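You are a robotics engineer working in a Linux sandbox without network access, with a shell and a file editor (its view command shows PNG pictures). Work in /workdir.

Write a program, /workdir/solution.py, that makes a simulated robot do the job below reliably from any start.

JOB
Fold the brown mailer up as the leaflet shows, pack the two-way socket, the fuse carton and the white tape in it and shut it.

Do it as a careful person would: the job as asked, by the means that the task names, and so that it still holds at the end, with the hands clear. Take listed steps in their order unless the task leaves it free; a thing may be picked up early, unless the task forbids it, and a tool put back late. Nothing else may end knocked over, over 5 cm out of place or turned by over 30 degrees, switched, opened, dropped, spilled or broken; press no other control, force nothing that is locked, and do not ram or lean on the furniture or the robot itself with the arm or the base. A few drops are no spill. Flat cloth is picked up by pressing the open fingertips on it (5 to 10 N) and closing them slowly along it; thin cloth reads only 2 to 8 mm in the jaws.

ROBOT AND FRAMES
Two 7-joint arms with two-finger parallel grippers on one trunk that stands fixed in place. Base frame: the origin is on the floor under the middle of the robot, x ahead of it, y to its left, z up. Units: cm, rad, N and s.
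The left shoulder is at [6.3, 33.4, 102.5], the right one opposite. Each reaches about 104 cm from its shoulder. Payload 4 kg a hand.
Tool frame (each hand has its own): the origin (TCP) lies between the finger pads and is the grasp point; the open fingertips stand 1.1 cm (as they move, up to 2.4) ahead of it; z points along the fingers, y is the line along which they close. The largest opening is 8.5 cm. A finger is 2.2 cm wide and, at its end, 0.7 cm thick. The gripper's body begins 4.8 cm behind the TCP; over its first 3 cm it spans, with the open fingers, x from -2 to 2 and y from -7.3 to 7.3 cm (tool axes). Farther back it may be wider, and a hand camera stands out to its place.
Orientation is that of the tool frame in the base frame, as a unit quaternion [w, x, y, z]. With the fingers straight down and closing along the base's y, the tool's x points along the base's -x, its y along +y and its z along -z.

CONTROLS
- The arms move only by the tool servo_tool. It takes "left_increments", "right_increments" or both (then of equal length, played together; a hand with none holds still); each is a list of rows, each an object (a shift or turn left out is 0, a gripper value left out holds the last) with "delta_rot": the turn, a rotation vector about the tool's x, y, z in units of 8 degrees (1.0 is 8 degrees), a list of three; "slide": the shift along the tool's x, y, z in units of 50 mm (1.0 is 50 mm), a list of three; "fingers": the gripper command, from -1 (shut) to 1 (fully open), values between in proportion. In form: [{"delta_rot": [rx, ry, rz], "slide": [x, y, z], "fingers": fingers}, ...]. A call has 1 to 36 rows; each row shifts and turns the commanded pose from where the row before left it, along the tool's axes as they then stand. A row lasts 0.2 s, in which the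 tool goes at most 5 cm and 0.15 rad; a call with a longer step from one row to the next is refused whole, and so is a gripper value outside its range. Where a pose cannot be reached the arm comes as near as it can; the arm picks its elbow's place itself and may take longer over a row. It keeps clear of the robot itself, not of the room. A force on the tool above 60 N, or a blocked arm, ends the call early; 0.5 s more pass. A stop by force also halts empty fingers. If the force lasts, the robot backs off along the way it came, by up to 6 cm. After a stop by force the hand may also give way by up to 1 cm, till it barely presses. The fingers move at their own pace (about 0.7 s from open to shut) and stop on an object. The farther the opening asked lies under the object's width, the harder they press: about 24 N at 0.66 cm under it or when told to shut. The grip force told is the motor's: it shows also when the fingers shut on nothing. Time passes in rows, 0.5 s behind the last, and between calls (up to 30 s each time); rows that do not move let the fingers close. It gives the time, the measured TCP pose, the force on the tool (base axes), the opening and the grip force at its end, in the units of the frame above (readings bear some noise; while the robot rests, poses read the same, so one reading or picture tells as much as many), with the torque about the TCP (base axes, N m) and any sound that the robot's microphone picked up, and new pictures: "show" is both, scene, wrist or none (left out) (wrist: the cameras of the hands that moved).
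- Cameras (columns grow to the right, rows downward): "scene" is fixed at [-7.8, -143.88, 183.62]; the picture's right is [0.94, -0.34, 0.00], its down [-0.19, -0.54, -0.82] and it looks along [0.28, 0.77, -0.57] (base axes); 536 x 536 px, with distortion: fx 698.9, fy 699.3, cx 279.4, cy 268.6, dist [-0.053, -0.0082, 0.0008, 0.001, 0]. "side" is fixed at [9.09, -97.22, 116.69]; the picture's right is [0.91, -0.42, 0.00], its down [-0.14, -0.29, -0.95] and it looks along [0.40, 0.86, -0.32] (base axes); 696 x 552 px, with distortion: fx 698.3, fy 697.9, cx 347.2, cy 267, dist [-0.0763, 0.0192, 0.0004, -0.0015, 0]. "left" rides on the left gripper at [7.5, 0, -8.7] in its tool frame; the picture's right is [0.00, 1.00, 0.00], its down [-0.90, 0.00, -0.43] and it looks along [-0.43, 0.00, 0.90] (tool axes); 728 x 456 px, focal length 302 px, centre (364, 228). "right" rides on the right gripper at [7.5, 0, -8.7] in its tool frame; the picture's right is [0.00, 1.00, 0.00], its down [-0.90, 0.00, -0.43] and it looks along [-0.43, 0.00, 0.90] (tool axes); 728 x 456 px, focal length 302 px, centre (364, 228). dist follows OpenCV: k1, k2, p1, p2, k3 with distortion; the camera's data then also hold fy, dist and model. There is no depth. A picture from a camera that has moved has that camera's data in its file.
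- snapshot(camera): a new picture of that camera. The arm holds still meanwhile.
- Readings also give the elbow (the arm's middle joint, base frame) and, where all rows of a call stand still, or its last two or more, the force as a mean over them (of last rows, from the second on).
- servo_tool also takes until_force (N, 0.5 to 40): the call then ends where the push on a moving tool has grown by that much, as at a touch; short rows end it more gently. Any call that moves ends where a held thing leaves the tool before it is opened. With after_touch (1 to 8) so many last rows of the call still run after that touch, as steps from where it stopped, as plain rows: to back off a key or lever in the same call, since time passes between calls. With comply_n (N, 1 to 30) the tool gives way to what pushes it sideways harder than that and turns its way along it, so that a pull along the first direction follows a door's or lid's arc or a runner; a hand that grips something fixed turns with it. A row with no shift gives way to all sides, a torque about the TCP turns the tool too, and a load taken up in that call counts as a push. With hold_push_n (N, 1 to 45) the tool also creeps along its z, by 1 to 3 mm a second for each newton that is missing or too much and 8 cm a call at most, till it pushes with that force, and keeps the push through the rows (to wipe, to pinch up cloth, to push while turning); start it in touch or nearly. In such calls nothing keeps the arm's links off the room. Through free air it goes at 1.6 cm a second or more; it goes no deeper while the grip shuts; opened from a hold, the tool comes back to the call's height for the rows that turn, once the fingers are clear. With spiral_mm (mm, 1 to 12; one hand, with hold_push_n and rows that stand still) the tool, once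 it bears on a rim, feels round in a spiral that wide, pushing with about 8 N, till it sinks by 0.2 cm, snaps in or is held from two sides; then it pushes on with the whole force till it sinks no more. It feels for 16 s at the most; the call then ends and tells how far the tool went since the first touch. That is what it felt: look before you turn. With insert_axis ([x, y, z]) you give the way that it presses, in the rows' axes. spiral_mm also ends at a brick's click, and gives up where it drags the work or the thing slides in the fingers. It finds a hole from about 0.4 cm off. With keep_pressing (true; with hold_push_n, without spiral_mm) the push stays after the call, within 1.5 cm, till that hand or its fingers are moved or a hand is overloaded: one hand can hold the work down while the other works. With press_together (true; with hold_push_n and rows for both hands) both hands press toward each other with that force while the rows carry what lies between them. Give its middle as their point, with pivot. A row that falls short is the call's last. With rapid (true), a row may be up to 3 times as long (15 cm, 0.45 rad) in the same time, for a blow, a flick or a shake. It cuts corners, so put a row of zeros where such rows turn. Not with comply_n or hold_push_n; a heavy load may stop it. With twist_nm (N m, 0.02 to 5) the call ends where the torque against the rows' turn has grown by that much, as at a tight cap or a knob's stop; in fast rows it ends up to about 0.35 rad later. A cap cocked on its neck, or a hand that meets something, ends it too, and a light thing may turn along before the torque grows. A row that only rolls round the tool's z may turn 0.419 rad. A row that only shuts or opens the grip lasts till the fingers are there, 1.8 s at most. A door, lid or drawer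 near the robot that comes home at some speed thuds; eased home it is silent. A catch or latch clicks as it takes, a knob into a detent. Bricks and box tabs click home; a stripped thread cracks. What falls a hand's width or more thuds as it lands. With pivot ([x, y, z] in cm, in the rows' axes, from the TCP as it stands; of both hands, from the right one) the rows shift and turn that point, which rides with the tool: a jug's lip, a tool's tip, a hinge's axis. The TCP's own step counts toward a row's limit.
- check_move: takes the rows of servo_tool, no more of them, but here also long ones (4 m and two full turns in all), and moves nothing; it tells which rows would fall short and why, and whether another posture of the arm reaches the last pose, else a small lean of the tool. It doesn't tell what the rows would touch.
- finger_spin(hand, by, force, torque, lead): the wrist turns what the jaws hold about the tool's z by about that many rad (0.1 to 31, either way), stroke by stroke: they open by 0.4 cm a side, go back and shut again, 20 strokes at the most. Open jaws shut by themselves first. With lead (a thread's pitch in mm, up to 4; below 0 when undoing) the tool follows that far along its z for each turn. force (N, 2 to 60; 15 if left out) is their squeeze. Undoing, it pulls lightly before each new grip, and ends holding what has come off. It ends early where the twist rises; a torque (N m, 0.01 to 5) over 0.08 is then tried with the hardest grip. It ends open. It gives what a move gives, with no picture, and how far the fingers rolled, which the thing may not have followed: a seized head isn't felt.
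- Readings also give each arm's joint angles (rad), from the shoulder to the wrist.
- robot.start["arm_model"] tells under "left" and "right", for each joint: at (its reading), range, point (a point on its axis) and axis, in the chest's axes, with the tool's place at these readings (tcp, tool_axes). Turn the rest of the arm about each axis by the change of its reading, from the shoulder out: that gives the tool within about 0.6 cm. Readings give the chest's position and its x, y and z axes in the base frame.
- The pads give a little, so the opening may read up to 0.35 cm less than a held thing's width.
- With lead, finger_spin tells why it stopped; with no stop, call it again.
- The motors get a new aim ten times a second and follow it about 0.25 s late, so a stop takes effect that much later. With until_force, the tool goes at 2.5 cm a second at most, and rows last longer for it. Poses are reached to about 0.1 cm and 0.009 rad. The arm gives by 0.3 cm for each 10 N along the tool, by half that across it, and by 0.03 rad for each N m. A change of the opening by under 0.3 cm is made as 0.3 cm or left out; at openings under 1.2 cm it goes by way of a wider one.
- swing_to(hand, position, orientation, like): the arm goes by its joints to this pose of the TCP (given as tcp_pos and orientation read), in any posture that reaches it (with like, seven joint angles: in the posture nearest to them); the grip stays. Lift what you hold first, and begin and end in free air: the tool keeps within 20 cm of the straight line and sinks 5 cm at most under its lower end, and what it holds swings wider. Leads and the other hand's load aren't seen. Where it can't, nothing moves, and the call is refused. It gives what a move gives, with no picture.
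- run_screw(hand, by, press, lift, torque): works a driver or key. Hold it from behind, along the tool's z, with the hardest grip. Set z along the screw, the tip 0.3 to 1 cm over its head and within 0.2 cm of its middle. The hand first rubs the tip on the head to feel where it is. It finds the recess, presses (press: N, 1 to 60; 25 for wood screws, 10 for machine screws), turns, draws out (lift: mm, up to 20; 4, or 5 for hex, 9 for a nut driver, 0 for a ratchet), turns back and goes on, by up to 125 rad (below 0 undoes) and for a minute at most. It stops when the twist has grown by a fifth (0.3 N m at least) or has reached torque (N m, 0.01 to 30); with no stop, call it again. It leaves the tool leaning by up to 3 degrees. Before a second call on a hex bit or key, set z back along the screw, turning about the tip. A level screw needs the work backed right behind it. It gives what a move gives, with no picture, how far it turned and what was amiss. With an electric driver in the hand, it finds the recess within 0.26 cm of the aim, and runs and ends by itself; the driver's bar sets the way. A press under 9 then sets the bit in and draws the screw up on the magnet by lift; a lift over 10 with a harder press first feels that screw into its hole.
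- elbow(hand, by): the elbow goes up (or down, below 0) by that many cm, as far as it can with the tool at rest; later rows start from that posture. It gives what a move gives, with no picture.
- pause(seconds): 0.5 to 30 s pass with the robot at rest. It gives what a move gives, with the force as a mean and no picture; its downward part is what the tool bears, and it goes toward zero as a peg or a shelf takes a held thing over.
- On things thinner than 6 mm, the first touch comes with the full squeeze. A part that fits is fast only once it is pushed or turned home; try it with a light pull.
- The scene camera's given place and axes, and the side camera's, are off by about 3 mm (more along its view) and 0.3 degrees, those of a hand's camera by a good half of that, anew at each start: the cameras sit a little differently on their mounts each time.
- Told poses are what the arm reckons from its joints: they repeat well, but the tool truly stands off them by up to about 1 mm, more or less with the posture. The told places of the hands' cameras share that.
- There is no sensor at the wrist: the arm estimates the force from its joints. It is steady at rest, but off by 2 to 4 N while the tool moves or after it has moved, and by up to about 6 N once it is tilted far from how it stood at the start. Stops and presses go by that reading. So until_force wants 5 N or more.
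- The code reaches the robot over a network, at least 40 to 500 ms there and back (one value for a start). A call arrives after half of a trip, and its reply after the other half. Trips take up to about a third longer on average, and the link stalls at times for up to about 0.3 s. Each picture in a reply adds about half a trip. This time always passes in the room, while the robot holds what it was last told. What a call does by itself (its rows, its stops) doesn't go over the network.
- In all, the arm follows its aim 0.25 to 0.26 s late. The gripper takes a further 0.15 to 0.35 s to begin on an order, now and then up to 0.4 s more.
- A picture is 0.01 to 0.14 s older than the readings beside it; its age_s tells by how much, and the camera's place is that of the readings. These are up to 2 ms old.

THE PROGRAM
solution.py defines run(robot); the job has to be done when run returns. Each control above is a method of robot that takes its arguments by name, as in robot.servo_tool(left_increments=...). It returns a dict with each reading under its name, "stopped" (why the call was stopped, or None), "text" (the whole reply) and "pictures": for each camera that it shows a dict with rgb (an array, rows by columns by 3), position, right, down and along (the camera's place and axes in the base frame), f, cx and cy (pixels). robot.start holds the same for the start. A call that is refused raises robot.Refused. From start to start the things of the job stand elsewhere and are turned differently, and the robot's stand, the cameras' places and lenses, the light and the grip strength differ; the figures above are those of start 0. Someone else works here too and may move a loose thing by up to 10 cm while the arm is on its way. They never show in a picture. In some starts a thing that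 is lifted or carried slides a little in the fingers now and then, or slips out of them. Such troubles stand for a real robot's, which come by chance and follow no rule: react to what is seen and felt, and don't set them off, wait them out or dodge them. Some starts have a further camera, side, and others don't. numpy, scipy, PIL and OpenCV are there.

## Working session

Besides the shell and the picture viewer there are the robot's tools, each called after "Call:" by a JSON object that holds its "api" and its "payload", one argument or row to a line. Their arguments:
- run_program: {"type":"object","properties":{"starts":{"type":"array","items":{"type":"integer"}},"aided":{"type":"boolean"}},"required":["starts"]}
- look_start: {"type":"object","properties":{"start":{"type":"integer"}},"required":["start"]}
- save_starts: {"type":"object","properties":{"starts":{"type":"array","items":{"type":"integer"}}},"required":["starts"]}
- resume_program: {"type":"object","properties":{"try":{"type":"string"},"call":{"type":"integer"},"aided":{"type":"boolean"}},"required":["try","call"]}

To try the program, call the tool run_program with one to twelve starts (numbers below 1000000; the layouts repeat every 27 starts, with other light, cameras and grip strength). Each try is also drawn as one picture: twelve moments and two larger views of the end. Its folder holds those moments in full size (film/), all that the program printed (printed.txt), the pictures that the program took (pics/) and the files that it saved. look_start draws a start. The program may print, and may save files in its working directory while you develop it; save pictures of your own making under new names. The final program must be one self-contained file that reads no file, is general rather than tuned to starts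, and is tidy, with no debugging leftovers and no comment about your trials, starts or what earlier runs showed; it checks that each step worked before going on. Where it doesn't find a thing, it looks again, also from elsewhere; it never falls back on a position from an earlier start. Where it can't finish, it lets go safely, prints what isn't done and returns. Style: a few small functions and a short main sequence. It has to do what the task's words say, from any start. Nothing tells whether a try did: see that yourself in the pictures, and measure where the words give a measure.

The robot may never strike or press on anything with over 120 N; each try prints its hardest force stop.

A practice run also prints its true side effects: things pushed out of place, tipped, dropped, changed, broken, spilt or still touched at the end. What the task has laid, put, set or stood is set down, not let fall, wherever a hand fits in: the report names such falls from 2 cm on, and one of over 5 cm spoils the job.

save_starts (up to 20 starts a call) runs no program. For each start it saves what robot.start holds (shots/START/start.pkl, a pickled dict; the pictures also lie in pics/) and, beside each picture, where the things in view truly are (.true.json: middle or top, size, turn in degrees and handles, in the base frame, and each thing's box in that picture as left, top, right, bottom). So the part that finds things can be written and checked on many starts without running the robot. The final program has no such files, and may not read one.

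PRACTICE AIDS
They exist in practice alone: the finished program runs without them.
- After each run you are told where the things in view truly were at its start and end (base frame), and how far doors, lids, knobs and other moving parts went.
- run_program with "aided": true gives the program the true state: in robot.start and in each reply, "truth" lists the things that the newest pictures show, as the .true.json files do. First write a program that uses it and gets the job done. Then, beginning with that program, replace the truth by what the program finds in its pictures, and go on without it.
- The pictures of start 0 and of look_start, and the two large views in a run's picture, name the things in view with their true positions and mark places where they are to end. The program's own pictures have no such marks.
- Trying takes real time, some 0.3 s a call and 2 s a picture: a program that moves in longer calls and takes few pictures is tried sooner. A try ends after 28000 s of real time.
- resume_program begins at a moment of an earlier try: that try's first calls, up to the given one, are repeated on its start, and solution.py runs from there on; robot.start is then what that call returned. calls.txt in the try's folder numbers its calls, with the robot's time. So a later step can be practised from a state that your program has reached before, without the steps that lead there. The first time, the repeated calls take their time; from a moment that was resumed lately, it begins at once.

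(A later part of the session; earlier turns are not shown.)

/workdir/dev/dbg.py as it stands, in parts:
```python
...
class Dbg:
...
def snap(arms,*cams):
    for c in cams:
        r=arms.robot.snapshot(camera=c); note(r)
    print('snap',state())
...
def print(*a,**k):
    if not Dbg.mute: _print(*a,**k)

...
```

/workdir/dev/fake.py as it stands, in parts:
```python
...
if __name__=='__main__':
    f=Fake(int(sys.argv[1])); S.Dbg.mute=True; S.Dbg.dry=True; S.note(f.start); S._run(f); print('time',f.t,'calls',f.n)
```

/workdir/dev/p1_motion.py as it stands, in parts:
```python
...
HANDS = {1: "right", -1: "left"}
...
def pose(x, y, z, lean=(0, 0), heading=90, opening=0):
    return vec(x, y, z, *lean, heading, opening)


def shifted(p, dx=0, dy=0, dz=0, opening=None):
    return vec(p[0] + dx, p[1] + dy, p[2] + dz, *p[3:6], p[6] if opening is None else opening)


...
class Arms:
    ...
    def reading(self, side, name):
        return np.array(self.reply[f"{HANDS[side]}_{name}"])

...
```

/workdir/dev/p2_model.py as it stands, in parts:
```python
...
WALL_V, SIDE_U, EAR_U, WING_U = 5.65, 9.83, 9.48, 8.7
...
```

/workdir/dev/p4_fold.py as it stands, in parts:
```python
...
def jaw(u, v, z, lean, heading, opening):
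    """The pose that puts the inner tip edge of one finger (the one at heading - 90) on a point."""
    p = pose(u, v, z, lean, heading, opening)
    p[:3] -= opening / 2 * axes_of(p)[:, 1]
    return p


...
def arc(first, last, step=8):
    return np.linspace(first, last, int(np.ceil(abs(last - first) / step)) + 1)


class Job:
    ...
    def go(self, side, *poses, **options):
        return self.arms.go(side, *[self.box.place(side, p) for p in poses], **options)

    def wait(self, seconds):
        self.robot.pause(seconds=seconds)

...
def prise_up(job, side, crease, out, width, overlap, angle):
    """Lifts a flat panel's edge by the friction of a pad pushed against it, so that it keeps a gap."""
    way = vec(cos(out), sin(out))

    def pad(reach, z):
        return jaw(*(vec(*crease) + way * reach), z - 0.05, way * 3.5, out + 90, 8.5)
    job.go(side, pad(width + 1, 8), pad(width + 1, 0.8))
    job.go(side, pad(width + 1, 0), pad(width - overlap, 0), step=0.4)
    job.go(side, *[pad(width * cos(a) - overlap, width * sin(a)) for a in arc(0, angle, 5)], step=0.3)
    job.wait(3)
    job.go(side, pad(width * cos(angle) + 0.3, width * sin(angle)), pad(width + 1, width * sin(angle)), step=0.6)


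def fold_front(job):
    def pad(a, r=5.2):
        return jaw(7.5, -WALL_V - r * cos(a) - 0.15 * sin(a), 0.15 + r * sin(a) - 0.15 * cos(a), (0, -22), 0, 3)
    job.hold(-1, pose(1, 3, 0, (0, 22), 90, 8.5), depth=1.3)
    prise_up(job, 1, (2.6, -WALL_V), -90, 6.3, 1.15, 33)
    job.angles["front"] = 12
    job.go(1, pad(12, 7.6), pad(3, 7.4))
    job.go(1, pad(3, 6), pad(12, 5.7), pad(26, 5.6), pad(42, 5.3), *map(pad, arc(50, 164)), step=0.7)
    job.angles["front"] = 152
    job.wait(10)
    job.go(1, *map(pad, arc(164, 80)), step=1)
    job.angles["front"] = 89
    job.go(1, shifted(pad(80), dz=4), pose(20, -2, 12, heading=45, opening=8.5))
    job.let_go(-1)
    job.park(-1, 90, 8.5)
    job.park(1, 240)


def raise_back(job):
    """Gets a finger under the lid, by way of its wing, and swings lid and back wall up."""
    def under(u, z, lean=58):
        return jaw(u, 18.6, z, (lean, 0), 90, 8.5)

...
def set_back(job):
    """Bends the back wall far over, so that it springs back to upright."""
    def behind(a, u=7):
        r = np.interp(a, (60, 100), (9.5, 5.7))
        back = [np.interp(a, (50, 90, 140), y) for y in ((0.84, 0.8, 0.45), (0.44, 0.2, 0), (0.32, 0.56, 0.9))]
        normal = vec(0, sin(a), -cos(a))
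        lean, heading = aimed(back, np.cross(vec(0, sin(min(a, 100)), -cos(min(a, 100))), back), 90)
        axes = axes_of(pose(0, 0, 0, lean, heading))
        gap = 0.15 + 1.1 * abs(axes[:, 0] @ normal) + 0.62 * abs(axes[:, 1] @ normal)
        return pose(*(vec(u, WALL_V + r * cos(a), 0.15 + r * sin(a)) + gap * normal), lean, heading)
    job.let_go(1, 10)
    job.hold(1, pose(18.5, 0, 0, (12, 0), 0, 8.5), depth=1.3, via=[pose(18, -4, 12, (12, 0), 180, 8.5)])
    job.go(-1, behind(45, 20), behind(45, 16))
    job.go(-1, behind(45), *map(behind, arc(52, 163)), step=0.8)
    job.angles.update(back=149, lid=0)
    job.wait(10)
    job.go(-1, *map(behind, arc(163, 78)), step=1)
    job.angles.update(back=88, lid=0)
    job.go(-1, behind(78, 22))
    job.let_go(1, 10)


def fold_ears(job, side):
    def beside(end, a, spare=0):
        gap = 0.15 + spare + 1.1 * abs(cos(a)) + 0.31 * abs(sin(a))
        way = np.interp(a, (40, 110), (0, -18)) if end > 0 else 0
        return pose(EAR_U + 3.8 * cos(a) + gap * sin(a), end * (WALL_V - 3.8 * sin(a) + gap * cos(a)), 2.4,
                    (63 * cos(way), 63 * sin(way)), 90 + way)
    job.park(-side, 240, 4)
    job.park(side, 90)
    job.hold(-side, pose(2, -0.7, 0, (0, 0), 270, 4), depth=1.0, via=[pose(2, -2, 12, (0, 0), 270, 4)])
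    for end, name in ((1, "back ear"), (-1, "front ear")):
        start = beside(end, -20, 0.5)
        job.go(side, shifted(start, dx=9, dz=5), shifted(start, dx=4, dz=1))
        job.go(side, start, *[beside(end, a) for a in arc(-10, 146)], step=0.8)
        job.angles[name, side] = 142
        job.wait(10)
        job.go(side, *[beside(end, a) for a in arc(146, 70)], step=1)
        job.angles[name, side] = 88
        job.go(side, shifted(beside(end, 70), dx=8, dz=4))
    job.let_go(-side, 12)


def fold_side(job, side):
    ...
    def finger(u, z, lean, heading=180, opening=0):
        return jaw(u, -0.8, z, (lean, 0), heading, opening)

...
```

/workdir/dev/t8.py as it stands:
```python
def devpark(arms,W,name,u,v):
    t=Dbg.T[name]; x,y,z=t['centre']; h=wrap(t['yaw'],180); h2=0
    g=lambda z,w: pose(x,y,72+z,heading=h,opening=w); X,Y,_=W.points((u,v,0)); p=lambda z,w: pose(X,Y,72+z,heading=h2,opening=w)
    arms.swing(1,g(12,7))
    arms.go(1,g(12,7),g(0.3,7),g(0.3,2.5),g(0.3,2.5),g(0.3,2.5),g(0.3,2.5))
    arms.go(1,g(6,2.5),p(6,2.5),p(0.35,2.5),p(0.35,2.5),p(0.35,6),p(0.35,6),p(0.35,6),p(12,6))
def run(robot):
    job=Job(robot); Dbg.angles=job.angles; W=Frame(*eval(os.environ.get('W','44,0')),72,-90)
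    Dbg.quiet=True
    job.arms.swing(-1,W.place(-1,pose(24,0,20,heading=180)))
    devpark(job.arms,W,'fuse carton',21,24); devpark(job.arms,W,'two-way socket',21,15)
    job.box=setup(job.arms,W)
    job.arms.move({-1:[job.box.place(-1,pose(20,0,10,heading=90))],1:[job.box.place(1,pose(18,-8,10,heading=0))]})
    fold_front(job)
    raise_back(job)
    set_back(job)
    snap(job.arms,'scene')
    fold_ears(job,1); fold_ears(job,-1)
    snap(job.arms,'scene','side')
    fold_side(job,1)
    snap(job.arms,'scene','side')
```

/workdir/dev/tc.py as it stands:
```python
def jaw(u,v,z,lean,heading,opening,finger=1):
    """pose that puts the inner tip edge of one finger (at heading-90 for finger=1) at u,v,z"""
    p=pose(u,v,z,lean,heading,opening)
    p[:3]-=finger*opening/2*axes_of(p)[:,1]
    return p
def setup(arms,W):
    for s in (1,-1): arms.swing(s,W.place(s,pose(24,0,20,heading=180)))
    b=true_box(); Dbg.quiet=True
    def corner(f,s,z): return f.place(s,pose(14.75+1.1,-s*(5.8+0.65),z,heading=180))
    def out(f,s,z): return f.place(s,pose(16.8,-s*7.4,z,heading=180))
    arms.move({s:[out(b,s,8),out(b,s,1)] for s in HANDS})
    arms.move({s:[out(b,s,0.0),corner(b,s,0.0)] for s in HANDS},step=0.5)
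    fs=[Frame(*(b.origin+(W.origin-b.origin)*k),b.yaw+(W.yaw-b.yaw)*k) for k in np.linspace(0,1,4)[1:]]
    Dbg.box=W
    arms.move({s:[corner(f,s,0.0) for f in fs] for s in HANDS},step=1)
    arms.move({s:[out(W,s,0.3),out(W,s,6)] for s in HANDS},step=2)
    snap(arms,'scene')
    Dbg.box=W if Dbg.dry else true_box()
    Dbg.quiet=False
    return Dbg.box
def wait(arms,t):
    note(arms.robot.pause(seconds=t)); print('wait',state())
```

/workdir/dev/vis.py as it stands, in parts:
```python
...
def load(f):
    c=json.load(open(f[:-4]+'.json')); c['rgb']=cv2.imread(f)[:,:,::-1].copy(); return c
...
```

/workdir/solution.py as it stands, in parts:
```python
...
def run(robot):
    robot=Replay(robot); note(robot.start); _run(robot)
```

```bash
cd /workdir && python3 - <<'E'
s=open('dev/p4_fold.py').read()
s=s.replace("pose(1, 3, 0, (0, 22), 90, 8.5)","pose(1.6, 3, 0, (0, 22), 90, 8.5)")
s=s.replace("way * 3.5, out + 90","way * (3.5 + 2 * min(z, 5.5)), out + 90").replace("job.go(side, pad(width + 1, 8), pad(width + 1, 0.8))","job.go(side, shifted(pad(width + 1, 0), dz=8), shifted(pad(width + 1, 0), dz=0.8))")
s=s.replace("return jaw(u, -0.8, z, (lean, 0), heading, opening)","return jaw(u, -0.8, z, (lean, 0), min(heading, 270 - 0.4 * lean), opening)")
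open('dev/p4_fold.py','w').write(s)
E
cat > dev/dry <<'E'
#!/bin/bash
python3 /workdir/dev/fake.py ${1:-1} | sed 's/[lr]\/[a-z]*:\(-0.[01]\|0.[0-7]\)(\(pad\|fing\).) //g; s/[lr]\/[a-z]*:\(1\.[0-9]\|0\.[89]\)([a-z+-]*) //g; s/HANDS:\(1\.[2-9]\|2\..\)([^)]*)//' | awk 'NF>1'
E
chmod +x dev/dry; dev/mk p1_motion.py p2_model.py p4_fold.py dbg.py tc.py t8.py && dev/dry
```

```text
#25  HANDS:1.0(l.coup+/r.fing-) 
#27  HANDS:1.0(l.coup+/r.fing-) 
#45  l/table:0.5(coup-) 
#46  l/table:0.6(coup-) 
#109  {'r': 'j7=2.94'}
#111  l/rinner:0.3(driv-)  
time 410.5000000000001 calls 123
```

Call:
{"api": "run_program", "payload": {
  "starts": [1],
  "aided": true
}}

```text
start 1: the program ran to its end; ended at 460 s after 123 calls; force stops 1, the hardest at 60 N; side effects: none; picture: runs/029_start1/film.png
truly, at the start (base frame, cm): brown mailer middle [47.3, 12.1, 72.2], turned -94.0 degrees; two-way socket middle [40.6, -16.3, 73.0], turned 0.0 degrees; brown mailer inside top [47.7, 12.0, 72.3], turned -94.0 degrees; fuse carton middle [57.7, -16.8, 72.9], turned 133.0 degrees; white tape middle [58.2, 37.5, 72.9], turned 35.0 degrees; brown mailer left inner wall middle [48.5, 31.9, 72.2], turned to -0.0 degrees (shut 90.0, open 0.0); brown mailer left wall top middle [48.3, 28.5, 72.2], turned to -0.0 degrees (shut 90.0, open 0.0); brown mailer left outer wall middle [48.1, 25.0, 72.2], turned to 0.0 degrees (shut 90.0, open 0.0); brown mailer left back ear middle [56.7, 23.5, 72.2], turned to -0.0 degrees (shut 90.0, open 0.0); brown mailer right inner wall middle [46.1, -7.8, 72.2], turned to -0.0 degrees (shut 90.0, open 0.0); brown mailer left front ear middle [39.4, 24.6, 72.2], turned to -0.0 degrees (shut 90.0, open 0.0); brown mailer right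 wall top middle [46.3, -4.4, 72.2], turned to -0.0 degrees (shut 90.0, open 0.0); brown mailer right outer wall middle [46.5, -0.9, 72.2], turned to 0.0 degrees (shut 90.0, open 0.0); brown mailer left lid wing middle [65.4, 22.0, 72.2], turned to -0.0 degrees (shut 90.0, open 0.0); brown mailer right front ear middle [37.9, 0.6, 72.2], turned to -0.0 degrees (shut 90.0, open 0.0); brown mailer right back ear middle [55.2, -0.5, 72.2], turned to -0.0 degrees (shut 90.0, open 0.0)
truly, at the end (base frame, cm): brown mailer middle [46.2, 0.4, 72.1], turned -73.0 degrees; two-way socket middle [41.4, -17.3, 73.0], turned -30.0 degrees; brown mailer inside top [46.6, 0.5, 72.3], turned -73.0 degrees; fuse carton middle [68.0, -21.0, 72.9], turned 180.0 degrees; white tape middle [58.2, 37.5, 72.9], turned 35.0 degrees; brown mailer front wall middle [39.3, -1.7, 74.9], turned to 60.2 degrees (shut 90.0, open 0.0); brown mailer left front ear middle [35.7, 9.7, 74.7], turned to -3.9 degrees (shut 90.0, open 0.0); brown mailer left outer wall middle [42.4, 12.8, 72.2], turned to 0.5 degrees (shut 90.0, open 0.0); brown mailer right front ear middle [42.8, -13.2, 74.7], turned to -2.5 degrees (shut 90.0, open 0.0); brown mailer back wall middle [54.7, 3.0, 72.2], turned to 0.0 degrees (shut 90.0, open 0.0); brown mailer left wall top middle [41.4, 16.1, 72.2], turned to -0.0 degrees (shut 90.0, open 0.0); brown mailer left back ear middle [51.0, 14.4, 72.2], turned to 0.3 degrees (shut 90.0, open 0.0); brown mailer right inner wall middle [52.1, -18.7, 72.2], turned to -0.0 degrees (shut 90.0, open 0.0); brown mailer right wall top middle [51.1, -15.4, 72.2], turned to -0.0 degrees (shut 90.0, open 0.0); brown mailer left inner wall middle [40.4, 19.4, 72.2], turned to -0.0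 degrees (shut 90.0, open 0.0); brown mailer right outer wall middle [50.0, -12.1, 72.2], turned to 0.2 degrees (shut 90.0, open 0.0)
truly, parts that move: brown mailer left inner wall turns from 90 (shut) to 0 (open) degrees: -0 at the start, -0 to -0 on the way, -0 at the end; brown mailer left wall top turns from 90 (shut) to 0 (open) degrees: -0 at the start, -0 to 0.1 on the way, -0 at the end; brown mailer left outer wall turns from 90 (shut) to 0 (open) degrees: 0 at the start, 0 to 0.6 on the way, 0.5 at the end; brown mailer left back ear turns from 90 (shut) to 0 (open) degrees: -0 at the start, -0 to 0.4 on the way, 0.3 at the end; brown mailer right inner wall turns from 90 (shut) to 0 (open) degrees: -0 at the start, -0.1 to 0.2 on the way, -0 at the end; brown mailer left front ear turns from 90 (shut) to 0 (open) degrees: -0 at the start, -10.7 to -0 on the way, -3.9 at the end; brown mailer right wall top turns from 90 (shut) to 0 (open) degrees: -0 at the start, -0.2 to -0 on the way, -0 at the end; brown mailer right outer wall turns from 90 (shut) to 0 (open) degrees: 0 at the start, 0 to 0.5 on the way, 0.2 at the end
  !! ['stopped in row 10 (right hand): the held thing left the tool; the commanded pose is now the measured one']
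snap M(0.0,0.0) y0 
#17  l e(0.04,-0.02,1.17) F(-6,-7,27)
#18  l e(0.38,0.40,1.16) F(-0,0,24)
#20  r e(0.04,-0.87,-0.02) F(-0,-12,4) M(0.1,0.2)
#21  r e(0.16,-0.68,-0.26) F(3,-10,-1) M(0.1,0.4) y1 fw=30
#23  r e(0.00,0.02,-0.05) F(1,1,-1) fw=12
  !! ['stopped in row 26 (left hand): the force on the tool passed its limit at 60 N (the readings are from after the stop); the commanded pose is now the measured one']
#25  r e(-0.19,-0.82,0.53) F(1,-1,4) w3.29 M(0.1,1.1) y3 fw=138 lfe=-11 rfe=-11
#27  r e(0.02,-0.03,-0.18) F(1,2,1) w3.04 M(0.2,1.5) y5 fw=79 lfe=-7 rfe=-7
#28  r e(0.04,-0.06,-0.16) F(0,0,-1) M(0.3,1.5)
#33  r e(-0.04,0.07,1.26) F(3,-7,22) M(0.2,1.6)
#34  r e(-0.20,0.51,1.26) F(-0,0,19)
#36  l e(-0.30,0.15,0.26) F(-5,1,5)
#40  r e(0.08,-0.05,-0.16) F(1,1,-1) M(0.3,1.6)
#42  r e(-0.02,0.06,0.97) F(5,-5,25)
#43  r e(-0.27,0.37,0.98) F(1,1,23)
#44  l e(-0.01,-0.02,-0.12) F(-4,-0,4)
#45  l e(-0.11,0.01,-0.08) F(-4,-0,3) M(0.5,1.6) y4
#53  r e(0.01,0.24,1.03) F(-0,-1,26)
#54  r e(0.02,0.28,1.02) F(1,0,26)
#59  l e(-0.05,-0.11,-0.19) F(-2,-1,3) M(0.5,1.5)
snap M(0.5,1.5) y4 fw=79 rfe=-7
#66  l e(-0.05,0.07,0.91) F(-2,-3,21) w4.08
#67  l e(0.04,0.28,0.92) F(-0,-0,21) w4.05
#73  r e(-0.06,-0.06,-0.05) F(2,0,8)
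#74  r e(0.39,0.23,0.48) F(9,1,25) M(-0.5,3.1) y19 fw=80 rfe=4
#76  r e(-0.43,0.04,0.67) F(-7,4,24) fw=79
#78  l e(-0.05,-0.03,-0.18) F(-2,0,2) w4.85 M(-0.5,3.0)
#81  r e(0.04,0.05,-0.30) F(1,0,0) w4.01 M(-0.3,2.6) y18 fw=75
#82  r e(0.01,0.08,0.91) F(4,-4,25) w4.16 M(-0.3,2.5)
#83  r e(-0.20,0.35,0.93) F(2,-1,23) w4.08
#90  l e(0.03,-0.10,-0.27) F(-5,-1,2)
#94  r e(0.10,0.04,-0.24) F(1,1,0) w4.88 M(-0.2,2.3)
snap M(-0.2,2.3) y18 fw=75 lfe=-7
#100  l e(-0.04,0.03,1.10) F(-6,-6,31)
#101  l e(0.33,0.37,1.10) F(-2,-0,29)
#102  r e(0.20,0.14,0.12) F(6,1,8) fw=39 lfe=-4 rfe=-4
#103  r e(0.74,0.34,0.39) F(16,2,16) M(-0.4,2.3) fw=40
#104  r e(0.06,-0.07,-0.14) F(1,1,2) M(-0.4,2.2) y17 fw=60
#108  r e(0.08,-0.09,-0.17) F(1,-1,5)
#113  r e(0.02,0.03,-0.14) F(-1,0,1) w3.15 fw=57
#114  r e(0.06,0.07,-0.22) F(-0,1,1) w2.36 fw=54
#115  r e(-0.01,0.01,-0.18) F(-2,2,1) w1.12 fw=51
#116  r e(0.03,-0.04,-0.24) F(1,1,0) rfe=-3
#118  r e(0.00,0.05,-0.16) F(-0,1,1) w2.96 fw=46 rfe=-2
#119  r e(0.00,0.10,-0.15) F(2,-0,0) w2.96 fw=60
snap M(-0.4,2.2) y17 fw=60 lfe=-4 rfe=-2
```

```bash
cd /workdir && cp dev/p4_fold.py dev/p4_v1.py && python3 - <<'E'
s=open('dev/p4_v1.py').read()
s=s.replace("""*map(pad, arc(50, 164)), step=0.7)
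""","""*map(pad, arc(50, 130)), step=0.7)
    for a in (138,144,148,152,155,158,161,164):
        ok=job.go(1,pad(a),step=0.3); F=job.arms.reading(-1,'force'); print(a,F,job.arms.reading(-1,'torque'),job.arms.reading(-1,'tcp_pos'))
        if F[2]>48 or not ok: break
    snap(job.arms,'side','left')
    job.wait(10)
    job.go(1, *map(pad, arc(a, 80)), step=1)
    raise SystemExit
""")
open('dev/p4_v1.py','w').write(s)
E
sed -i 's/    robot=Replay(robot); note(robot.start); _run(robot)/    robot=Replay(robot); note(robot.start)\n    try: _run(robot)\n    except SystemExit: pass/' dev/mk
R="'029_start1',23" dev/mk p1_motion.py p2_model.py p4_v1.py dbg.py tc.py t8.py; tail -6 solution.py
```

```text
RESUME=('029_start1',23)
_run=run
def run(robot):
    robot=Replay(robot); note(robot.start)
    try: _run(robot)
    except SystemExit: pass
```

Call:
{"api": "resume_program", "payload": {
  "try": "029_start1",
  "call": 23,
  "aided": true
}}

```text
start 1: the program ran to its end; ended at 125 s after 14 calls; force stops 0; side effects: order box is still touched; picture: runs/030_start1/film.png
truly, at the start (base frame, cm): brown mailer middle [47.3, 12.1, 72.2], turned -94.0 degrees; two-way socket middle [40.6, -16.3, 73.0], turned 0.0 degrees; brown mailer inside top [47.7, 12.0, 72.3], turned -94.0 degrees; fuse carton middle [57.7, -16.8, 72.9], turned 133.0 degrees; white tape middle [58.2, 37.5, 72.9], turned 35.0 degrees; brown mailer left inner wall middle [48.5, 31.9, 72.2], turned to -0.0 degrees (shut 90.0, open 0.0); brown mailer left wall top middle [48.3, 28.5, 72.2], turned to -0.0 degrees (shut 90.0, open 0.0); brown mailer left outer wall middle [48.1, 25.0, 72.2], turned to 0.0 degrees (shut 90.0, open 0.0); brown mailer left back ear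 middle [56.7, 23.5, 72.2], turned to -0.0 degrees (shut 90.0, open 0.0); brown mailer right inner wall middle [46.1, -7.8, 72.2], turned to -0.0 degrees (shut 90.0, open 0.0); brown mailer left front ear middle [39.4, 24.6, 72.2], turned to -0.0 degrees (shut 90.0, open 0.0); brown mailer right wall top middle [46.3, -4.4, 72.2], turned to -0.0 degrees (shut 90.0, open 0.0); brown mailer right outer wall middle [46.5, -0.9, 72.2], turned to 0.0 degrees (shut 90.0, open 0.0); brown mailer left lid wing middle [65.4, 22.0, 72.2], turned to -0.0 degrees (shut 90.0, open 0.0); brown mailer right front ear middle [37.9, 0.6, 72.2], turned to -0.0 degrees (shut 90.0, open 0.0); brown mailer right back ear middle [55.2, -0.5, 72.2], turned to -0.0 degrees (shut 90.0, open 0.0)
truly, at the end (base frame, cm): brown mailer middle [44.4, -0.1, 72.1], turned -89.0 degrees; two-way socket middle [36.3, -22.6, 73.0], turned -53.0 degrees; brown mailer inside top [44.8, -0.1, 72.3], turned -89.0 degrees; fuse carton middle [68.0, -21.0, 72.9], turned 180.0 degrees; white tape middle [58.2, 37.5, 72.9], turned 35.0 degrees; brown mailer back wall middle [53.3, 0.1, 72.2], turned to 0.0 degrees (shut 90.0, open 0.0); brown mailer right front ear middle [37.8, -11.8, 75.3], turned to -36.2 degrees (shut 90.0, open 0.0); brown mailer front wall middle [39.0, -0.2, 75.3], turned to 93.8 degrees (shut 90.0, open 0.0); brown mailer left back ear middle [52.9, 12.1, 72.2], turned to 0.3 degrees (shut 90.0, open 0.0); brown mailer left outer wall middle [44.2, 12.9, 72.2], turned to 0.0 degrees (shut 90.0, open 0.0); brown mailer right outer wall middle [44.7, -13.1, 72.2], turned to 0.0 degrees (shut 90.0, open 0.0); brown mailer right wall top middle [44.8, -16.6, 72.2], turned to -0.0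 degrees (shut 90.0, open 0.0); brown mailer left front ear middle [37.3, 11.3, 75.3], turned to -36.2 degrees (shut 90.0, open 0.0); brown mailer lid middle [61.9, 0.3, 72.2], turned to -0.0 degrees (shut 90.0, open 0.0); brown mailer right back ear middle [53.4, -11.9, 72.2], turned to 0.0 degrees (shut 90.0, open 0.0); brown mailer left wall top middle [44.1, 16.4, 72.2], turned to 0.0 degrees (shut 90.0, open 0.0)
truly, parts that move: brown mailer left inner wall turns from 90 (shut) to 0 (open) degrees: -0 at the start, -0 to -0 on the way, 0 at the end; brown mailer left wall top turns from 90 (shut) to 0 (open) degrees: -0 at the start, -0 to -0 on the way, 0 at the end; brown mailer left outer wall turns from 90 (shut) to 0 (open) degrees: 0 at the start, 0 to 0.1 on the way, 0 at the end; brown mailer left back ear turns from 90 (shut) to 0 (open) degrees: -0 at the start, -0 to 0.4 on the way, 0.3 at the end; brown mailer right inner wall turns from 90 (shut) to 0 (open) degrees: -0 at the start, -0 to -0 on the way, -0 at the end; brown mailer left front ear turns from 90 (shut) to 0 (open) degrees: -0 at the start, -65 to -0 on the way, -36.2 at the end; brown mailer right wall top turns from 90 (shut) to 0 (open) degrees: -0 at the start, -0 to -0 on the way, -0 at the end; brown mailer right outer wall turns from 90 (shut) to 0 (open) degrees: 0 at the start, 0 to 0.2 on the way, 0 at the end
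#25  r e(-0.06,-0.04,0.14) F(-1,-4,4) w3.00 fw=122
#26  r e(-0.10,0.06,0.13) F(-1,-2,4) w3.00 fw=131
138 [ 3.4  0.6 21.8] [-0.27 -0.37  0.23] [47.66  1.76 73.57]
#27  r e(-0.08,0.01,0.23) F(0,-3,7) w3.00 fw=136 lfe=-2 rfe=-2
144 [ 3.4  0.5 21.7] [-0.27 -0.35  0.24] [47.66  1.76 73.57]
#28  r e(-0.09,-0.08,0.33) F(0,-4,8) w3.04 fw=139 lfe=-8 rfe=-8
148 [ 3.5  0.4 21.5] [-0.27 -0.38  0.23] [47.66  1.76 73.57]
#29  r e(-0.11,-0.17,0.37) F(0,-5,10) w3.08 fw=142 lfe=-15 rfe=-15
152 [ 3.5  0.5 21.5] [-0.27 -0.37  0.23] [47.66  1.76 73.57]
#30  r e(-0.11,-0.22,0.41) F(-0,-6,11) w3.12 fw=145 lfe=-21 rfe=-21
155 [ 3.6  0.4 21.4] [-0.25 -0.4   0.23] [47.66  1.76 73.57]
#31  r e(-0.10,-0.36,0.36) F(-0,-7,12) w3.15 fw=147 lfe=-28 rfe=-28
158 [ 3.5  0.5 21.3] [-0.27 -0.4   0.22] [47.66  1.76 73.57]
#32  r e(-0.11,-0.53,0.35) F(1,-9,13) w3.29 fw=149 lfe=-32 rfe=-32
161 [ 3.5  0.6 21.3] [-0.28 -0.41  0.22] [47.66  1.76 73.57]
#33  r e(-0.11,-0.37,0.39) F(0,-7,11) w3.19 fw=153 lfe=-49 rfe=-49
164 [ 3.4  0.5 21.4] [-0.28 -0.42  0.25] [47.66  1.76 73.57]
snap M(0.1,0.5) y1 fw=155 lfe=-59 rfe=-59
#37  r e(0.02,0.08,-0.03) F(0,2,0) w2.96 fw=94 lfe=-36 rfe=-36
```

```bash
cd /workdir && python3 - <<'E'
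s=open('dev/p4_fold.py').read()
s=s.replace("*map(pad, arc(50, 164)), step=0.7)","*map(pad, arc(50, 130)), step=0.7)\n    job.go(1, *map(pad, arc(130, 158)), step=0.2)").replace("arc(164, 80)","arc(158, 80)").replace('job.angles["front"] = 152','job.angles["front"] = 147')
s=s.replace("*map(behind, arc(52, 163)), step=0.8)","*map(behind, arc(52, 130)), step=0.8)\n    job.go(-1, *map(behind, arc(130, 160)), step=0.2)").replace("arc(163, 78)","arc(160, 78)")
s=s.replace("arc(-10, 146)","arc(-10, 153)").replace("start = beside(end, -20, 0.5)","start = beside(end, -30, 0.5)").replace("arc(-10, 153)","arc(-22, 153)")
s=s.replace("*[beside(end, a) for a in arc(146, 70)], step=1)","*[shifted(beside(end, a), dz=(a - 153) / 90) for a in arc(153, 75)], step=1)")
s=s.replace("2.4,\n                    (63","3.0,\n                    (63").replace("shifted(beside(end, 70), dx=8, dz=4)","shifted(beside(end, 75), dx=8, dz=3)")
open('dev/p4_fold.py','w').write(s)
s=open('dev/t8.py').read()
s=s.replace("    arms.go(1,g(6,2.5),p(6,2.5),p(0.35,2.5),p(0.35,2.5),p(0.35,6),p(0.35,6),p(0.35,6),p(12,6))","""    if not arms.go(1,g(2,2.5),p(2,2.5),p(0.35,2.5),p(0.35,2.5),step=2):
        arms.go(1,shifted(arms.told[1],dz=12,opening=7)); snap(arms,'right','scene'); return devpark(arms,W,name,u,v)
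    arms.go(1,p(0.35,6),p(0.35,6),p(0.35,6),p(12,6))""")
open('dev/t8.py','w').write(s)
E
dev/mk p1_motion.py p2_model.py p4_fold.py dbg.py tc.py t8.py && dev/dry
```

```text
#48  l/table:0.5(coup-) 
#49  l/table:0.6(coup-) 
#59  l/lwing:-0.1(knuck-) 
#60  l/lwing:0.2(cam) 
#74  r/table:0.6(driv+) 
#79  r/table:0.6(driv+) 
#90  l/table:0.6(driv-) 
#95  l/table:0.6(driv-) 
#112  {'r': 'j7=2.94'}
#114  l/rinner:0.3(driv-)  
time 420.99999999999994 calls 126
```

Call:
{"api": "run_program", "payload": {
  "starts": [1],
  "aided": true
}}

```text
start 1: the program ran to its end; ended at 478 s after 132 calls; force stops 0; side effects: none; picture: runs/031_start1/film.png
truly, at the start (base frame, cm): brown mailer middle [47.3, 12.1, 72.2], turned -94.0 degrees; two-way socket middle [40.6, -16.3, 73.0], turned 0.0 degrees; brown mailer inside top [47.7, 12.0, 72.3], turned -94.0 degrees; fuse carton middle [57.7, -16.8, 72.9], turned 133.0 degrees; white tape middle [58.2, 37.5, 72.9], turned 35.0 degrees; brown mailer left inner wall middle [48.5, 31.9, 72.2], turned to -0.0 degrees (shut 90.0, open 0.0); brown mailer left wall top middle [48.3, 28.5, 72.2], turned to -0.0 degrees (shut 90.0, open 0.0); brown mailer left outer wall middle [48.1, 25.0, 72.2], turned to 0.0 degrees (shut 90.0, open 0.0); brown mailer left back ear middle [56.7, 23.5, 72.2], turned to -0.0 degrees (shut 90.0, open 0.0); brown mailer right inner wall middle [46.1, -7.8, 72.2], turned to -0.0 degrees (shut 90.0, open 0.0); brown mailer left front ear middle [39.4, 24.6, 72.2], turned to -0.0 degrees (shut 90.0, open 0.0); brown mailer right wall top middle [46.3, -4.4, 72.2], turned to -0.0 degrees (shut 90.0, open 0.0); brown mailer right outer wall middle [46.5, -0.9, 72.2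], turned to 0.0 degrees (shut 90.0, open 0.0); brown mailer left lid wing middle [65.4, 22.0, 72.2], turned to -0.0 degrees (shut 90.0, open 0.0); brown mailer right front ear middle [37.9, 0.6, 72.2], turned to -0.0 degrees (shut 90.0, open 0.0); brown mailer right back ear middle [55.2, -0.5, 72.2], turned to -0.0 degrees (shut 90.0, open 0.0)
truly, at the end (base frame, cm): brown mailer middle [44.6, -0.6, 72.1], turned -89.0 degrees; two-way socket middle [59.1, -20.9, 73.0], turned 0.0 degrees; brown mailer inside top [45.0, -0.6, 72.3], turned -89.0 degrees; fuse carton middle [68.1, -21.0, 72.9], turned -180.0 degrees; white tape middle [58.2, 37.5, 72.9], turned 35.0 degrees; brown mailer lid middle [52.6, -0.5, 83.7], turned to -0.1 degrees (shut 90.0, open 0.0); brown mailer left lid wing middle [51.9, 10.4, 83.9], turned to 14.5 degrees (shut 90.0, open 0.0); brown mailer tuck flap middle [54.2, -0.5, 91.8], turned to 0.1 degrees (shut 90.0, open 0.0); brown mailer front wall middle [38.9, -0.7, 75.3], turned to 88.2 degrees (shut 90.0, open 0.0); brown mailer left back ear middle [48.3, 9.2, 75.6], turned to 83.5 degrees (shut 90.0, open 0.0); brown mailer back wall middle [50.9, -0.5, 75.3], turned to 78.7 degrees (shut 90.0, open 0.0); brown mailer left front ear middle [37.7, 11.0, 75.1], turned to -25.5 degrees (shut 90.0, open 0.0); brown mailer right wall top middle [44.8, -14.4, 77.5], turned to 32.1 degrees (shut 90.0, open 0.0); brown mailer left outer wall middle [44.5, 12.4, 72.2], turned to 0.8 degrees (shut 90.0, open 0.0); brown mailer right inner wall middle [44.8, -11.5, 78.8], turned to 77.3 degrees (shut 90.0, open 0.0); brown mailer right front ear middle [41.5, -10.2, 75.2], turned to 89.1 degrees (shut 90.0, open 0.0)
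truly, parts that move: brown mailer left inner wall turns from 90 (shut) to 0 (open) degrees: -0 at the start, -0 to -0 on the way, -0 at the end; brown mailer left wall top turns from 90 (shut) to 0 (open) degrees: -0 at the start, -0 to 0.1 on the way, 0.1 at the end; brown mailer left outer wall turns from 90 (shut) to 0 (open) degrees: 0 at the start, 0 to 0.8 on the way, 0.8 at the end; brown mailer left back ear turns from 90 (shut) to 0 (open) degrees: -0 at the start, -49.7 to 142.9 on the way, 83.5 at the end; brown mailer right inner wall turns from 90 (shut) to 0 (open) degrees: -0 at the start, -0 to 136.6 on the way, 77.3 at the end; brown mailer left front ear turns from 90 (shut) to 0 (open) degrees: -0 at the start, -40.5 to -0 on the way, -25.5 at the end; brown mailer right wall top turns from 90 (shut) to 0 (open) degrees: -0 at the start, -0.8 to 57.8 on the way, 32.1 at the end; brown mailer right outer wall turns from 90 (shut) to 0 (open) degrees: 0 at the start, -0.1 to 90.5 on the way, 51.8 at the end
23 lid=4
#55  l e(0.00,-0.09,-0.06) F(-3,3,3) M(0.3,0.5) y0 bw=98 lwing=18 lid=7
#57  l e(-0.04,-0.08,-0.04) F(-4,-2,3) y1 bw=52
#59  r e(0.01,0.01,-0.12) F(1,1,-1) M(0.3,0.4) bw=51
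#62  r e(-0.00,0.12,1.17) F(1,-4,30)
#63  r e(-0.07,0.31,1.17) F(1,-1,30) M(0.3,0.5)
#64  l e(-0.01,-0.12,-0.07) F(-5,0,3)
#65  l e(-0.06,0.02,0.02) F(-2,3,2) M(0.3,0.3) bw=130
#66  l e(-0.06,0.71,1.04) F(-2,10,20) M(0.2,0.2) bw=147 lbe=-22 lwing=17 rbe=-22
#68  l e(-0.01,-0.18,-0.04) F(-3,-0,2) bw=92 lbe=-25 lwing=14 rbe=-25
snap M(0.2,0.2) y1 lbe=-25 lwing=14 rbe=-25 rfe=-20
#74  l e(0.08,-0.00,-0.04) F(-2,-0,0) w4.01 fw=78
#75  l e(-0.06,-0.09,0.91) F(-5,-4,20) w4.12
#76  l e(0.19,0.18,0.91) F(-2,-0,20) w4.05
#78  r e(-0.03,0.06,-0.01) F(2,-1,3) bw=91 rbe=-29
#80  r e(0.06,0.12,-0.03) F(-1,1,4) M(0.3,0.2)
#83  r e(0.02,0.09,-0.07) F(0,3,4) M(0.2,0.3) y2 fw=81 rfe=153
#85  r e(0.07,0.06,-0.04) F(-1,1,3) fw=80 rfe=90
#91  r e(-0.00,0.17,0.92) F(2,-2,22) w4.05
#92  r e(-0.12,0.31,0.93) F(1,-0,22) w4.05
#93  l e(-0.04,-0.05,-0.04) F(-4,0,4)
#94  l e(0.00,-0.03,0.01) F(-5,-1,1) bw=86 lbe=143
#96  l e(-0.04,-0.05,-0.03) F(-4,-0,2) bw=84 lbe=84
#98  l e(-0.07,0.04,-0.09) F(-4,-0,3)
#99  l e(-0.06,0.08,-0.08) F(-4,1,2) fw=88 lfe=-26
#102  l e(-0.03,0.07,-0.06) F(-3,-1,4)
snap M(0.2,0.3) y2 bw=84 fw=88 lbe=84 lfe=-26 rfe=90
#109  l e(-0.08,0.03,1.12) F(-7,-4,25)
#110  l e(0.32,0.31,1.12) F(-2,1,22)
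#112  r e(0.90,0.15,-0.01) F(15,3,3) M(-0.3,0.3)
#113  r e(0.37,0.08,0.26) F(8,-3,9) M(-0.4,0.3) riw=53 rwt=8
#115  r e(0.03,0.14,-0.00) F(1,-0,2) riw=28
#118  r e(-0.01,0.08,-0.00) F(3,1,4) w5.40 bw=83 rbe=-32 riw=62 row=69 rwt=12
#119  r e(0.30,0.12,0.20) F(7,-1,10) w4.20 bw=81 rbe=-43 riw=73 row=86 rwt=14
#120  r e(0.24,0.11,0.03) F(4,1,5) w4.08 riw=102 row=85 rwt=9
#121  r e(0.09,0.15,0.08) F(4,1,6) w4.01 riw=118 row=84 rwt=10
#122  r e(-0.22,0.14,0.21) F(-1,0,6) w3.19 bw=80 rfe=89 riw=132 row=89 rwt=11
  !! ['stopped in row 1 (right hand): the held thing left the tool; the commanded pose is now the measured one']
#123  r e(-0.47,0.06,0.56) F(-1,1,3) w3.19 M(-0.3,0.3) tilt1 bw=78 rbe=-44 rfe=90 riw=137 rwt=8
#124  r e(-0.17,0.13,0.26) F(-2,-0,8) w1.27 M(-0.1,0.5) y0 bw=77 riw=128 row=90 rwt=46
#125  r e(-0.02,0.10,0.15) F(-1,0,6) w0.91 rbe=-45 riw=123 rwt=56
#127  r e(-0.00,0.00,0.02) F(0,0,2) w3.04 rbe=-44 riw=118 rwt=48
#128  r e(0.04,0.00,0.01) F(1,2,-0) w3.00 M(0.6,0.6) y1 bw=79 rfe=89 riw=77 row=52 rwt=32
snap M(0.6,0.6) y1 bw=79 fw=88 lbe=84 lfe=-26 lwing=14 rfe=89 riw=77 rwt=32
```

```bash
cd /workdir && head -32 runs/031_start1/printed.txt
```

```text
  !! ['stopped in row 3 (right hand): the held thing left the tool; the commanded pose is now the measured one']
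snap M(0.0,0.0) y0 
snap M(0.0,0.0) y0 
#25  l e(0.03,-0.03,1.17) F(-5,-8,28)
#26  l e(0.33,0.46,1.17) F(-2,-1,25)
#28  r e(0.07,-0.91,-0.08) F(1,-14,5) M(0.0,0.1)
#29  r e(0.15,-0.72,-0.20) F(4,-12,0) M(0.1,0.4) y1 fw=31
#31  r e(0.02,0.06,-0.04) F(1,3,-1) M(0.0,0.4) fw=13
#33  r e(-0.09,0.04,0.11) F(0,-2,5) w3.04 M(0.1,0.4) fw=123
#34  r e(-0.05,-0.46,0.34) F(1,-8,14) w3.25 fw=147 lfe=-26 rfe=-26
#36  r e(-0.05,0.01,-0.07) F(1,3,-1) w3.04 fw=89 lfe=-20 rfe=-20
#38  l e(0.05,-0.08,-0.07) F(-0,1,-0) M(0.1,0.3)
#42  r e(-0.06,0.09,1.27) F(5,-6,22) M(0.0,0.4)
#43  r e(-0.36,0.47,1.28) F(-0,2,18)
#45  l e(-0.76,0.07,-0.02) F(-9,-0,3) M(0.1,0.4)
#46  l e(-0.59,0.05,-0.00) F(-8,1,2) M(0.2,0.4) lwing=35
#48  l e(0.04,-0.08,-0.05) F(1,-0,0) lwing=16
#51  r e(-0.07,0.08,0.99) F(4,-4,21)
#52  r e(-0.27,0.30,1.01) F(1,0,21)
#53  l e(0.02,0.01,-0.03) F(-4,0,3)
#54  l e(-0.14,0.01,-0.10) F(-8,0,1) bw=10 lwing=23 lid=4
#55  l e(0.00,-0.09,-0.06) F(-3,3,3) M(0.3,0.5) y0 bw=98 lwing=18 lid=7
#57  l e(-0.04,-0.08,-0.04) F(-4,-2,3) y1 bw=52
#59  r e(0.01,0.01,-0.12) F(1,1,-1) M(0.3,0.4) bw=51
#62  r e(-0.00,0.12,1.17) F(1,-4,30)
#63  r e(-0.07,0.31,1.17) F(1,-1,30) M(0.3,0.5)
#64  l e(-0.01,-0.12,-0.07) F(-5,0,3)
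#65  l e(-0.06,0.02,0.02) F(-2,3,2) M(0.3,0.3) bw=130
#66  l e(-0.06,0.71,1.04) F(-2,10,20) M(0.2,0.2) bw=147 lbe=-22 lwing=17 rbe=-22
#68  l e(-0.01,-0.18,-0.04) F(-3,-0,2) bw=92 lbe=-25 lwing=14 rbe=-25
snap M(0.2,0.2) y1 lbe=-25 lwing=14 rbe=-25 rfe=-20
#74  l e(0.08,-0.00,-0.04) F(-2,-0,0) w4.01 fw=78
```

```bash
cd /workdir && cat > dev/hist.py <<'E'
import pickle,sys
f=open(f'/workdir/runs/{sys.argv[1]}/replies.pkl','rb'); R=[]
try:
    while 1: R.append(pickle.load(f))
except EOFError: pass
for name in sys.argv[2:]:
    o=[];last=None
    for i,r in enumerate(R):
        for t in r.get('truth',[]):
            if t['name']=='brown mailer '+name and t['now']!=last: o.append(f"{i}:{t['now']}"); last=t['now']
    print(name,*o)
E
python3 dev/hist.py 031_start1 "front wall" "back wall" "left front ear" "right front ear"; python3 dev/hist.py 026_start1 "front wall" "back wall"; ls runs/031_start1/film runs/031_start1/pics; sed -n '66p;74p;99p' runs/031_start1/calls.txt
```

```text
front wall 1:-0.0 29:30.9 30:31.1 31:12.7 33:123.2 34:146.6 35:150.0 36:89.2 53:89.1 74:78.5 83:80.9 84:80.4 85:79.5 99:87.9 122:88.1 124:88.2 125:88.3 128:88.2
back wall 1:0.0 28:0.1 38:0.0 54:9.5 55:97.8 56:98.1 57:51.5 59:51.3 65:130.1 66:147.1 67:153.6 68:92.1 74:92.0 78:90.9 79:90.8 83:90.7 94:85.5 95:85.0 96:83.8 112:83.6 118:83.3 119:80.8 120:81.2 121:81.3 122:79.6 123:77.6 124:77.0 125:76.9 127:77.4 128:78.7
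left front ear 0:-0.0 34:-26.2 35:-40.5 36:-20.3 53:-20.2 79:-20.1 99:-25.6 118:-25.5
right front ear 0:-0.0 20:0.2 34:-26.2 35:-40.5 36:-20.3 50:-20.2 79:-20.1 83:152.6 84:151.9 85:90.2 103:90.1 122:89.4 123:89.5 124:90.0 125:89.9 127:89.5 128:89.1
front wall 2:-0.0 14:32.0 15:32.5 16:13.6 18:140.6 19:143.7 20:145.7 21:86.7 37:86.6 62:86.5 66:85.3 67:85.2 68:82.2 82:84.2 83:83.5 84:82.0 101:81.7 102:81.3 103:81.1 104:80.7 105:80.5 106:80.3 107:80.4
back wall 3:0.0 37:8.5 38:97.0 39:97.3 40:51.0 42:50.9 48:134.4 49:140.4 50:144.3 51:84.7 61:83.3 62:83.1 63:81.5 77:84.1 78:83.2 79:81.0 101:79.5 102:79.3 103:78.7 104:78.6 106:78.7 107:79.1 108:79.2
runs/031_start1/film:
00_0s.png
01_31s.png
02_51s.png
03_71s.png
04_93s.png
05_132s.png
06_161s.png
07_207s.png
08_262s.png
09_358s.png
10_413s.png
11_478s.png

runs/031_start1/pics:
000_left.json
000_left.png
000_right.json
000_right.png
000_scene.json
000_scene.png
000_side.json
000_side.png
009_right.json
009_right.png
010_scene.json
010_scene.png
031_scene.json
031_scene.png
097_scene.json
097_scene.png
136_scene.json
136_scene.png
137_side.json
137_side.png
166_scene.json
166_scene.png
167_side.json
167_side.png
66 228.8 s servo_tool
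74 262.3 s servo_tool
99 373.0 s servo_tool
```

```bash
cd /workdir && cp dev/p4_fold.py dev/p4_v1.py && python3 - <<'E'
s=open('dev/p4_v1.py').read()
s=s.replace("""    job.angles["front"] = 89
""","""    job.angles["front"] = 89
    Dbg.quiet=True
    mid=lambda d: pose(7.5,-WALL_V+0.4+d,5.15,(0,0),0,3)
    fw=lambda: Dbg.T['front wall']['now'] if 'front wall' in Dbg.fresh else -1
    job.go(1,mid(0),step=1)
    for d,t in ((-3,0),(-6,0),(-9,0),(-12,0),(-12,8),(3,0),(6,0),(10,0),(10,8),(-20,0),(5,0),(10,0),(20,0),(20,8),(-6,8)):
        job.go(1,mid(np.sign(d)*1.35+5*np.tan(np.radians(d))),step=0.5); a=fw()
        if t: job.wait(t)
        b=fw(); job.go(1,mid(-np.sign(d)*0.2),step=0.5); print(d,t,a,b,'->',fw())
    raise SystemExit
""")
open('dev/p4_v1.py','w').write(s)
E
R="'031_start1',36" dev/mk p1_motion.py p2_model.py p4_v1.py dbg.py tc.py t8.py; sed -i 's/S._run(f); print/\n    try: S._run(f)\n    except SystemExit: pass\n    print/' dev/fake.py; dev/dry
```

```text
time 200.29999999999993 calls 65
```

Call:
{"api": "resume_program", "payload": {
  "try": "031_start1",
  "call": 36,
  "aided": true
}}

```text
start 1: the program ran to its end; ended at 225 s after 35 calls; force stops 0; side effects: order box is still touched; picture: runs/032_start1/film.png
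truly, at the start (base frame, cm): brown mailer middle [47.3, 12.1, 72.2], turned -94.0 degrees; two-way socket middle [40.6, -16.3, 73.0], turned 0.0 degrees; brown mailer inside top [47.7, 12.0, 72.3], turned -94.0 degrees; fuse carton middle [57.7, -16.8, 72.9], turned 133.0 degrees; white tape middle [58.2, 37.5, 72.9], turned 35.0 degrees; brown mailer left inner wall middle [48.5, 31.9, 72.2], turned to -0.0 degrees (shut 90.0, open 0.0); brown mailer left wall top middle [48.3, 28.5, 72.2], turned to -0.0 degrees (shut 90.0, open 0.0); brown mailer left outer wall middle [48.1, 25.0, 72.2], turned to 0.0 degrees (shut 90.0, open 0.0); brown mailer left back ear middle [56.7, 23.5, 72.2], turned to -0.0 degrees (shut 90.0, open 0.0); brown mailer right inner wall middle [46.1, -7.8, 72.2], turned to -0.0 degrees (shut 90.0, open 0.0); brown mailer left front ear middle [39.4, 24.6, 72.2], turned to -0.0 degrees (shut 90.0, open 0.0); brown mailer right wall top middle [46.3, -4.4, 72.2], turned to -0.0 degrees (shut 90.0, open 0.0); brown mailer right outer wall middle [46.5, -0.9, 72.2], turned to 0.0 degrees (shut 90.0, open 0.0); brown mailer left lid wing middle [65.4, 22.0, 72.2], turned to -0.0 degrees (shut 90.0, open 0.0); brown mailer right front ear middle [37.9, 0.6, 72.2], turned to -0.0 degrees (shut 90.0, open 0.0); brown mailer right back ear middle [55.2, -0.5, 72.2], turned to -0.0 degrees (shut 90.0, open 0.0)
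truly, at the end (base frame, cm): brown mailer middle [44.3, -0.1, 72.1], turned -89.0 degrees; two-way socket middle [59.1, -20.9, 73.0], turned 0.0 degrees; brown mailer inside top [44.7, -0.1, 72.3], turned -89.0 degrees; fuse carton middle [68.1, -21.0, 72.9], turned -180.0 degrees; white tape middle [58.2, 37.5, 72.9], turned 35.0 degrees; brown mailer back wall middle [53.1, 0.1, 72.2], turned to 0.1 degrees (shut 90.0, open 0.0); brown mailer right front ear middle [37.7, -12.1, 75.1], turned to -19.7 degrees (shut 90.0, open 0.0); brown mailer front wall middle [38.3, -0.2, 75.3], turned to 84.8 degrees (shut 90.0, open 0.0); brown mailer right outer wall middle [44.5, -13.1, 72.2], turned to 0.0 degrees (shut 90.0, open 0.0); brown mailer left back ear middle [52.7, 12.1, 72.2], turned to 0.0 degrees (shut 90.0, open 0.0); brown mailer left outer wall middle [44.0, 12.9, 72.2], turned to 0.0 degrees (shut 90.0, open 0.0); brown mailer right wall top middle [44.6, -16.6, 72.2], turned to -0.0 degrees (shut 90.0, open 0.0); brown mailer left front ear middle [37.3, 11.6, 75.1], turned to -19.9 degrees (shut 90.0, open 0.0); brown mailer lid middle [61.7, 0.2, 72.2], turned to -0.1 degrees (shut 90.0, open 0.0); brown mailer right back ear middle [53.2, -11.9, 72.2], turned to 0.2 degrees (shut 90.0, open 0.0); brown mailer left wall top middle [44.0, 16.4, 72.2], turned to 0.0 degrees (shut 90.0, open 0.0)
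truly, parts that move: brown mailer left inner wall turns from 90 (shut) to 0 (open) degrees: -0 at the start, -0 to -0 on the way, 0 at the end; brown mailer left wall top turns from 90 (shut) to 0 (open) degrees: -0 at the start, -0 to -0 on the way, 0 at the end; brown mailer left outer wall turns from 90 (shut) to 0 (open) degrees: 0 at the start, 0 to 0 on the way, 0 at the end; brown mailer left back ear turns from 90 (shut) to 0 (open) degrees: -0 at the start, -0 to 0.1 on the way, 0 at the end; brown mailer right inner wall turns from 90 (shut) to 0 (open) degrees: -0 at the start, -0 to -0 on the way, -0 at the end; brown mailer left front ear turns from 90 (shut) to 0 (open) degrees: -0 at the start, -40.5 to -0 on the way, -19.9 at the end; brown mailer right wall top turns from 90 (shut) to 0 (open) degrees: -0 at the start, -0 to -0 on the way, -0 at the end; brown mailer right outer wall turns from 90 (shut) to 0 (open) degrees: 0 at the start, 0 to 0.2 on the way, 0 at the end
-3 0 86.0 86.0 -> 86.0
-6 0 82.3 82.3 -> 82.3
-9 0 79.4 79.4 -> 79.4
-12 0 77.3 77.3 -> 78.2
-12 8 77.0 77.0 -> 78.5
3 0 92.0 92.0 -> 89.2
6 0 94.8 94.8 -> 89.2
10 0 99.0 99.0 -> 89.2
10 8 99.4 99.4 -> 89.2
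-20 0 70.5 70.5 -> 79.5
5 0 95.0 95.0 -> 89.2
10 0 99.7 99.7 -> 89.2
20 0 109.1 109.1 -> 89.2
20 8 109.4 109.5 -> 89.2
-6 8 84.9 84.8 -> 84.8
```

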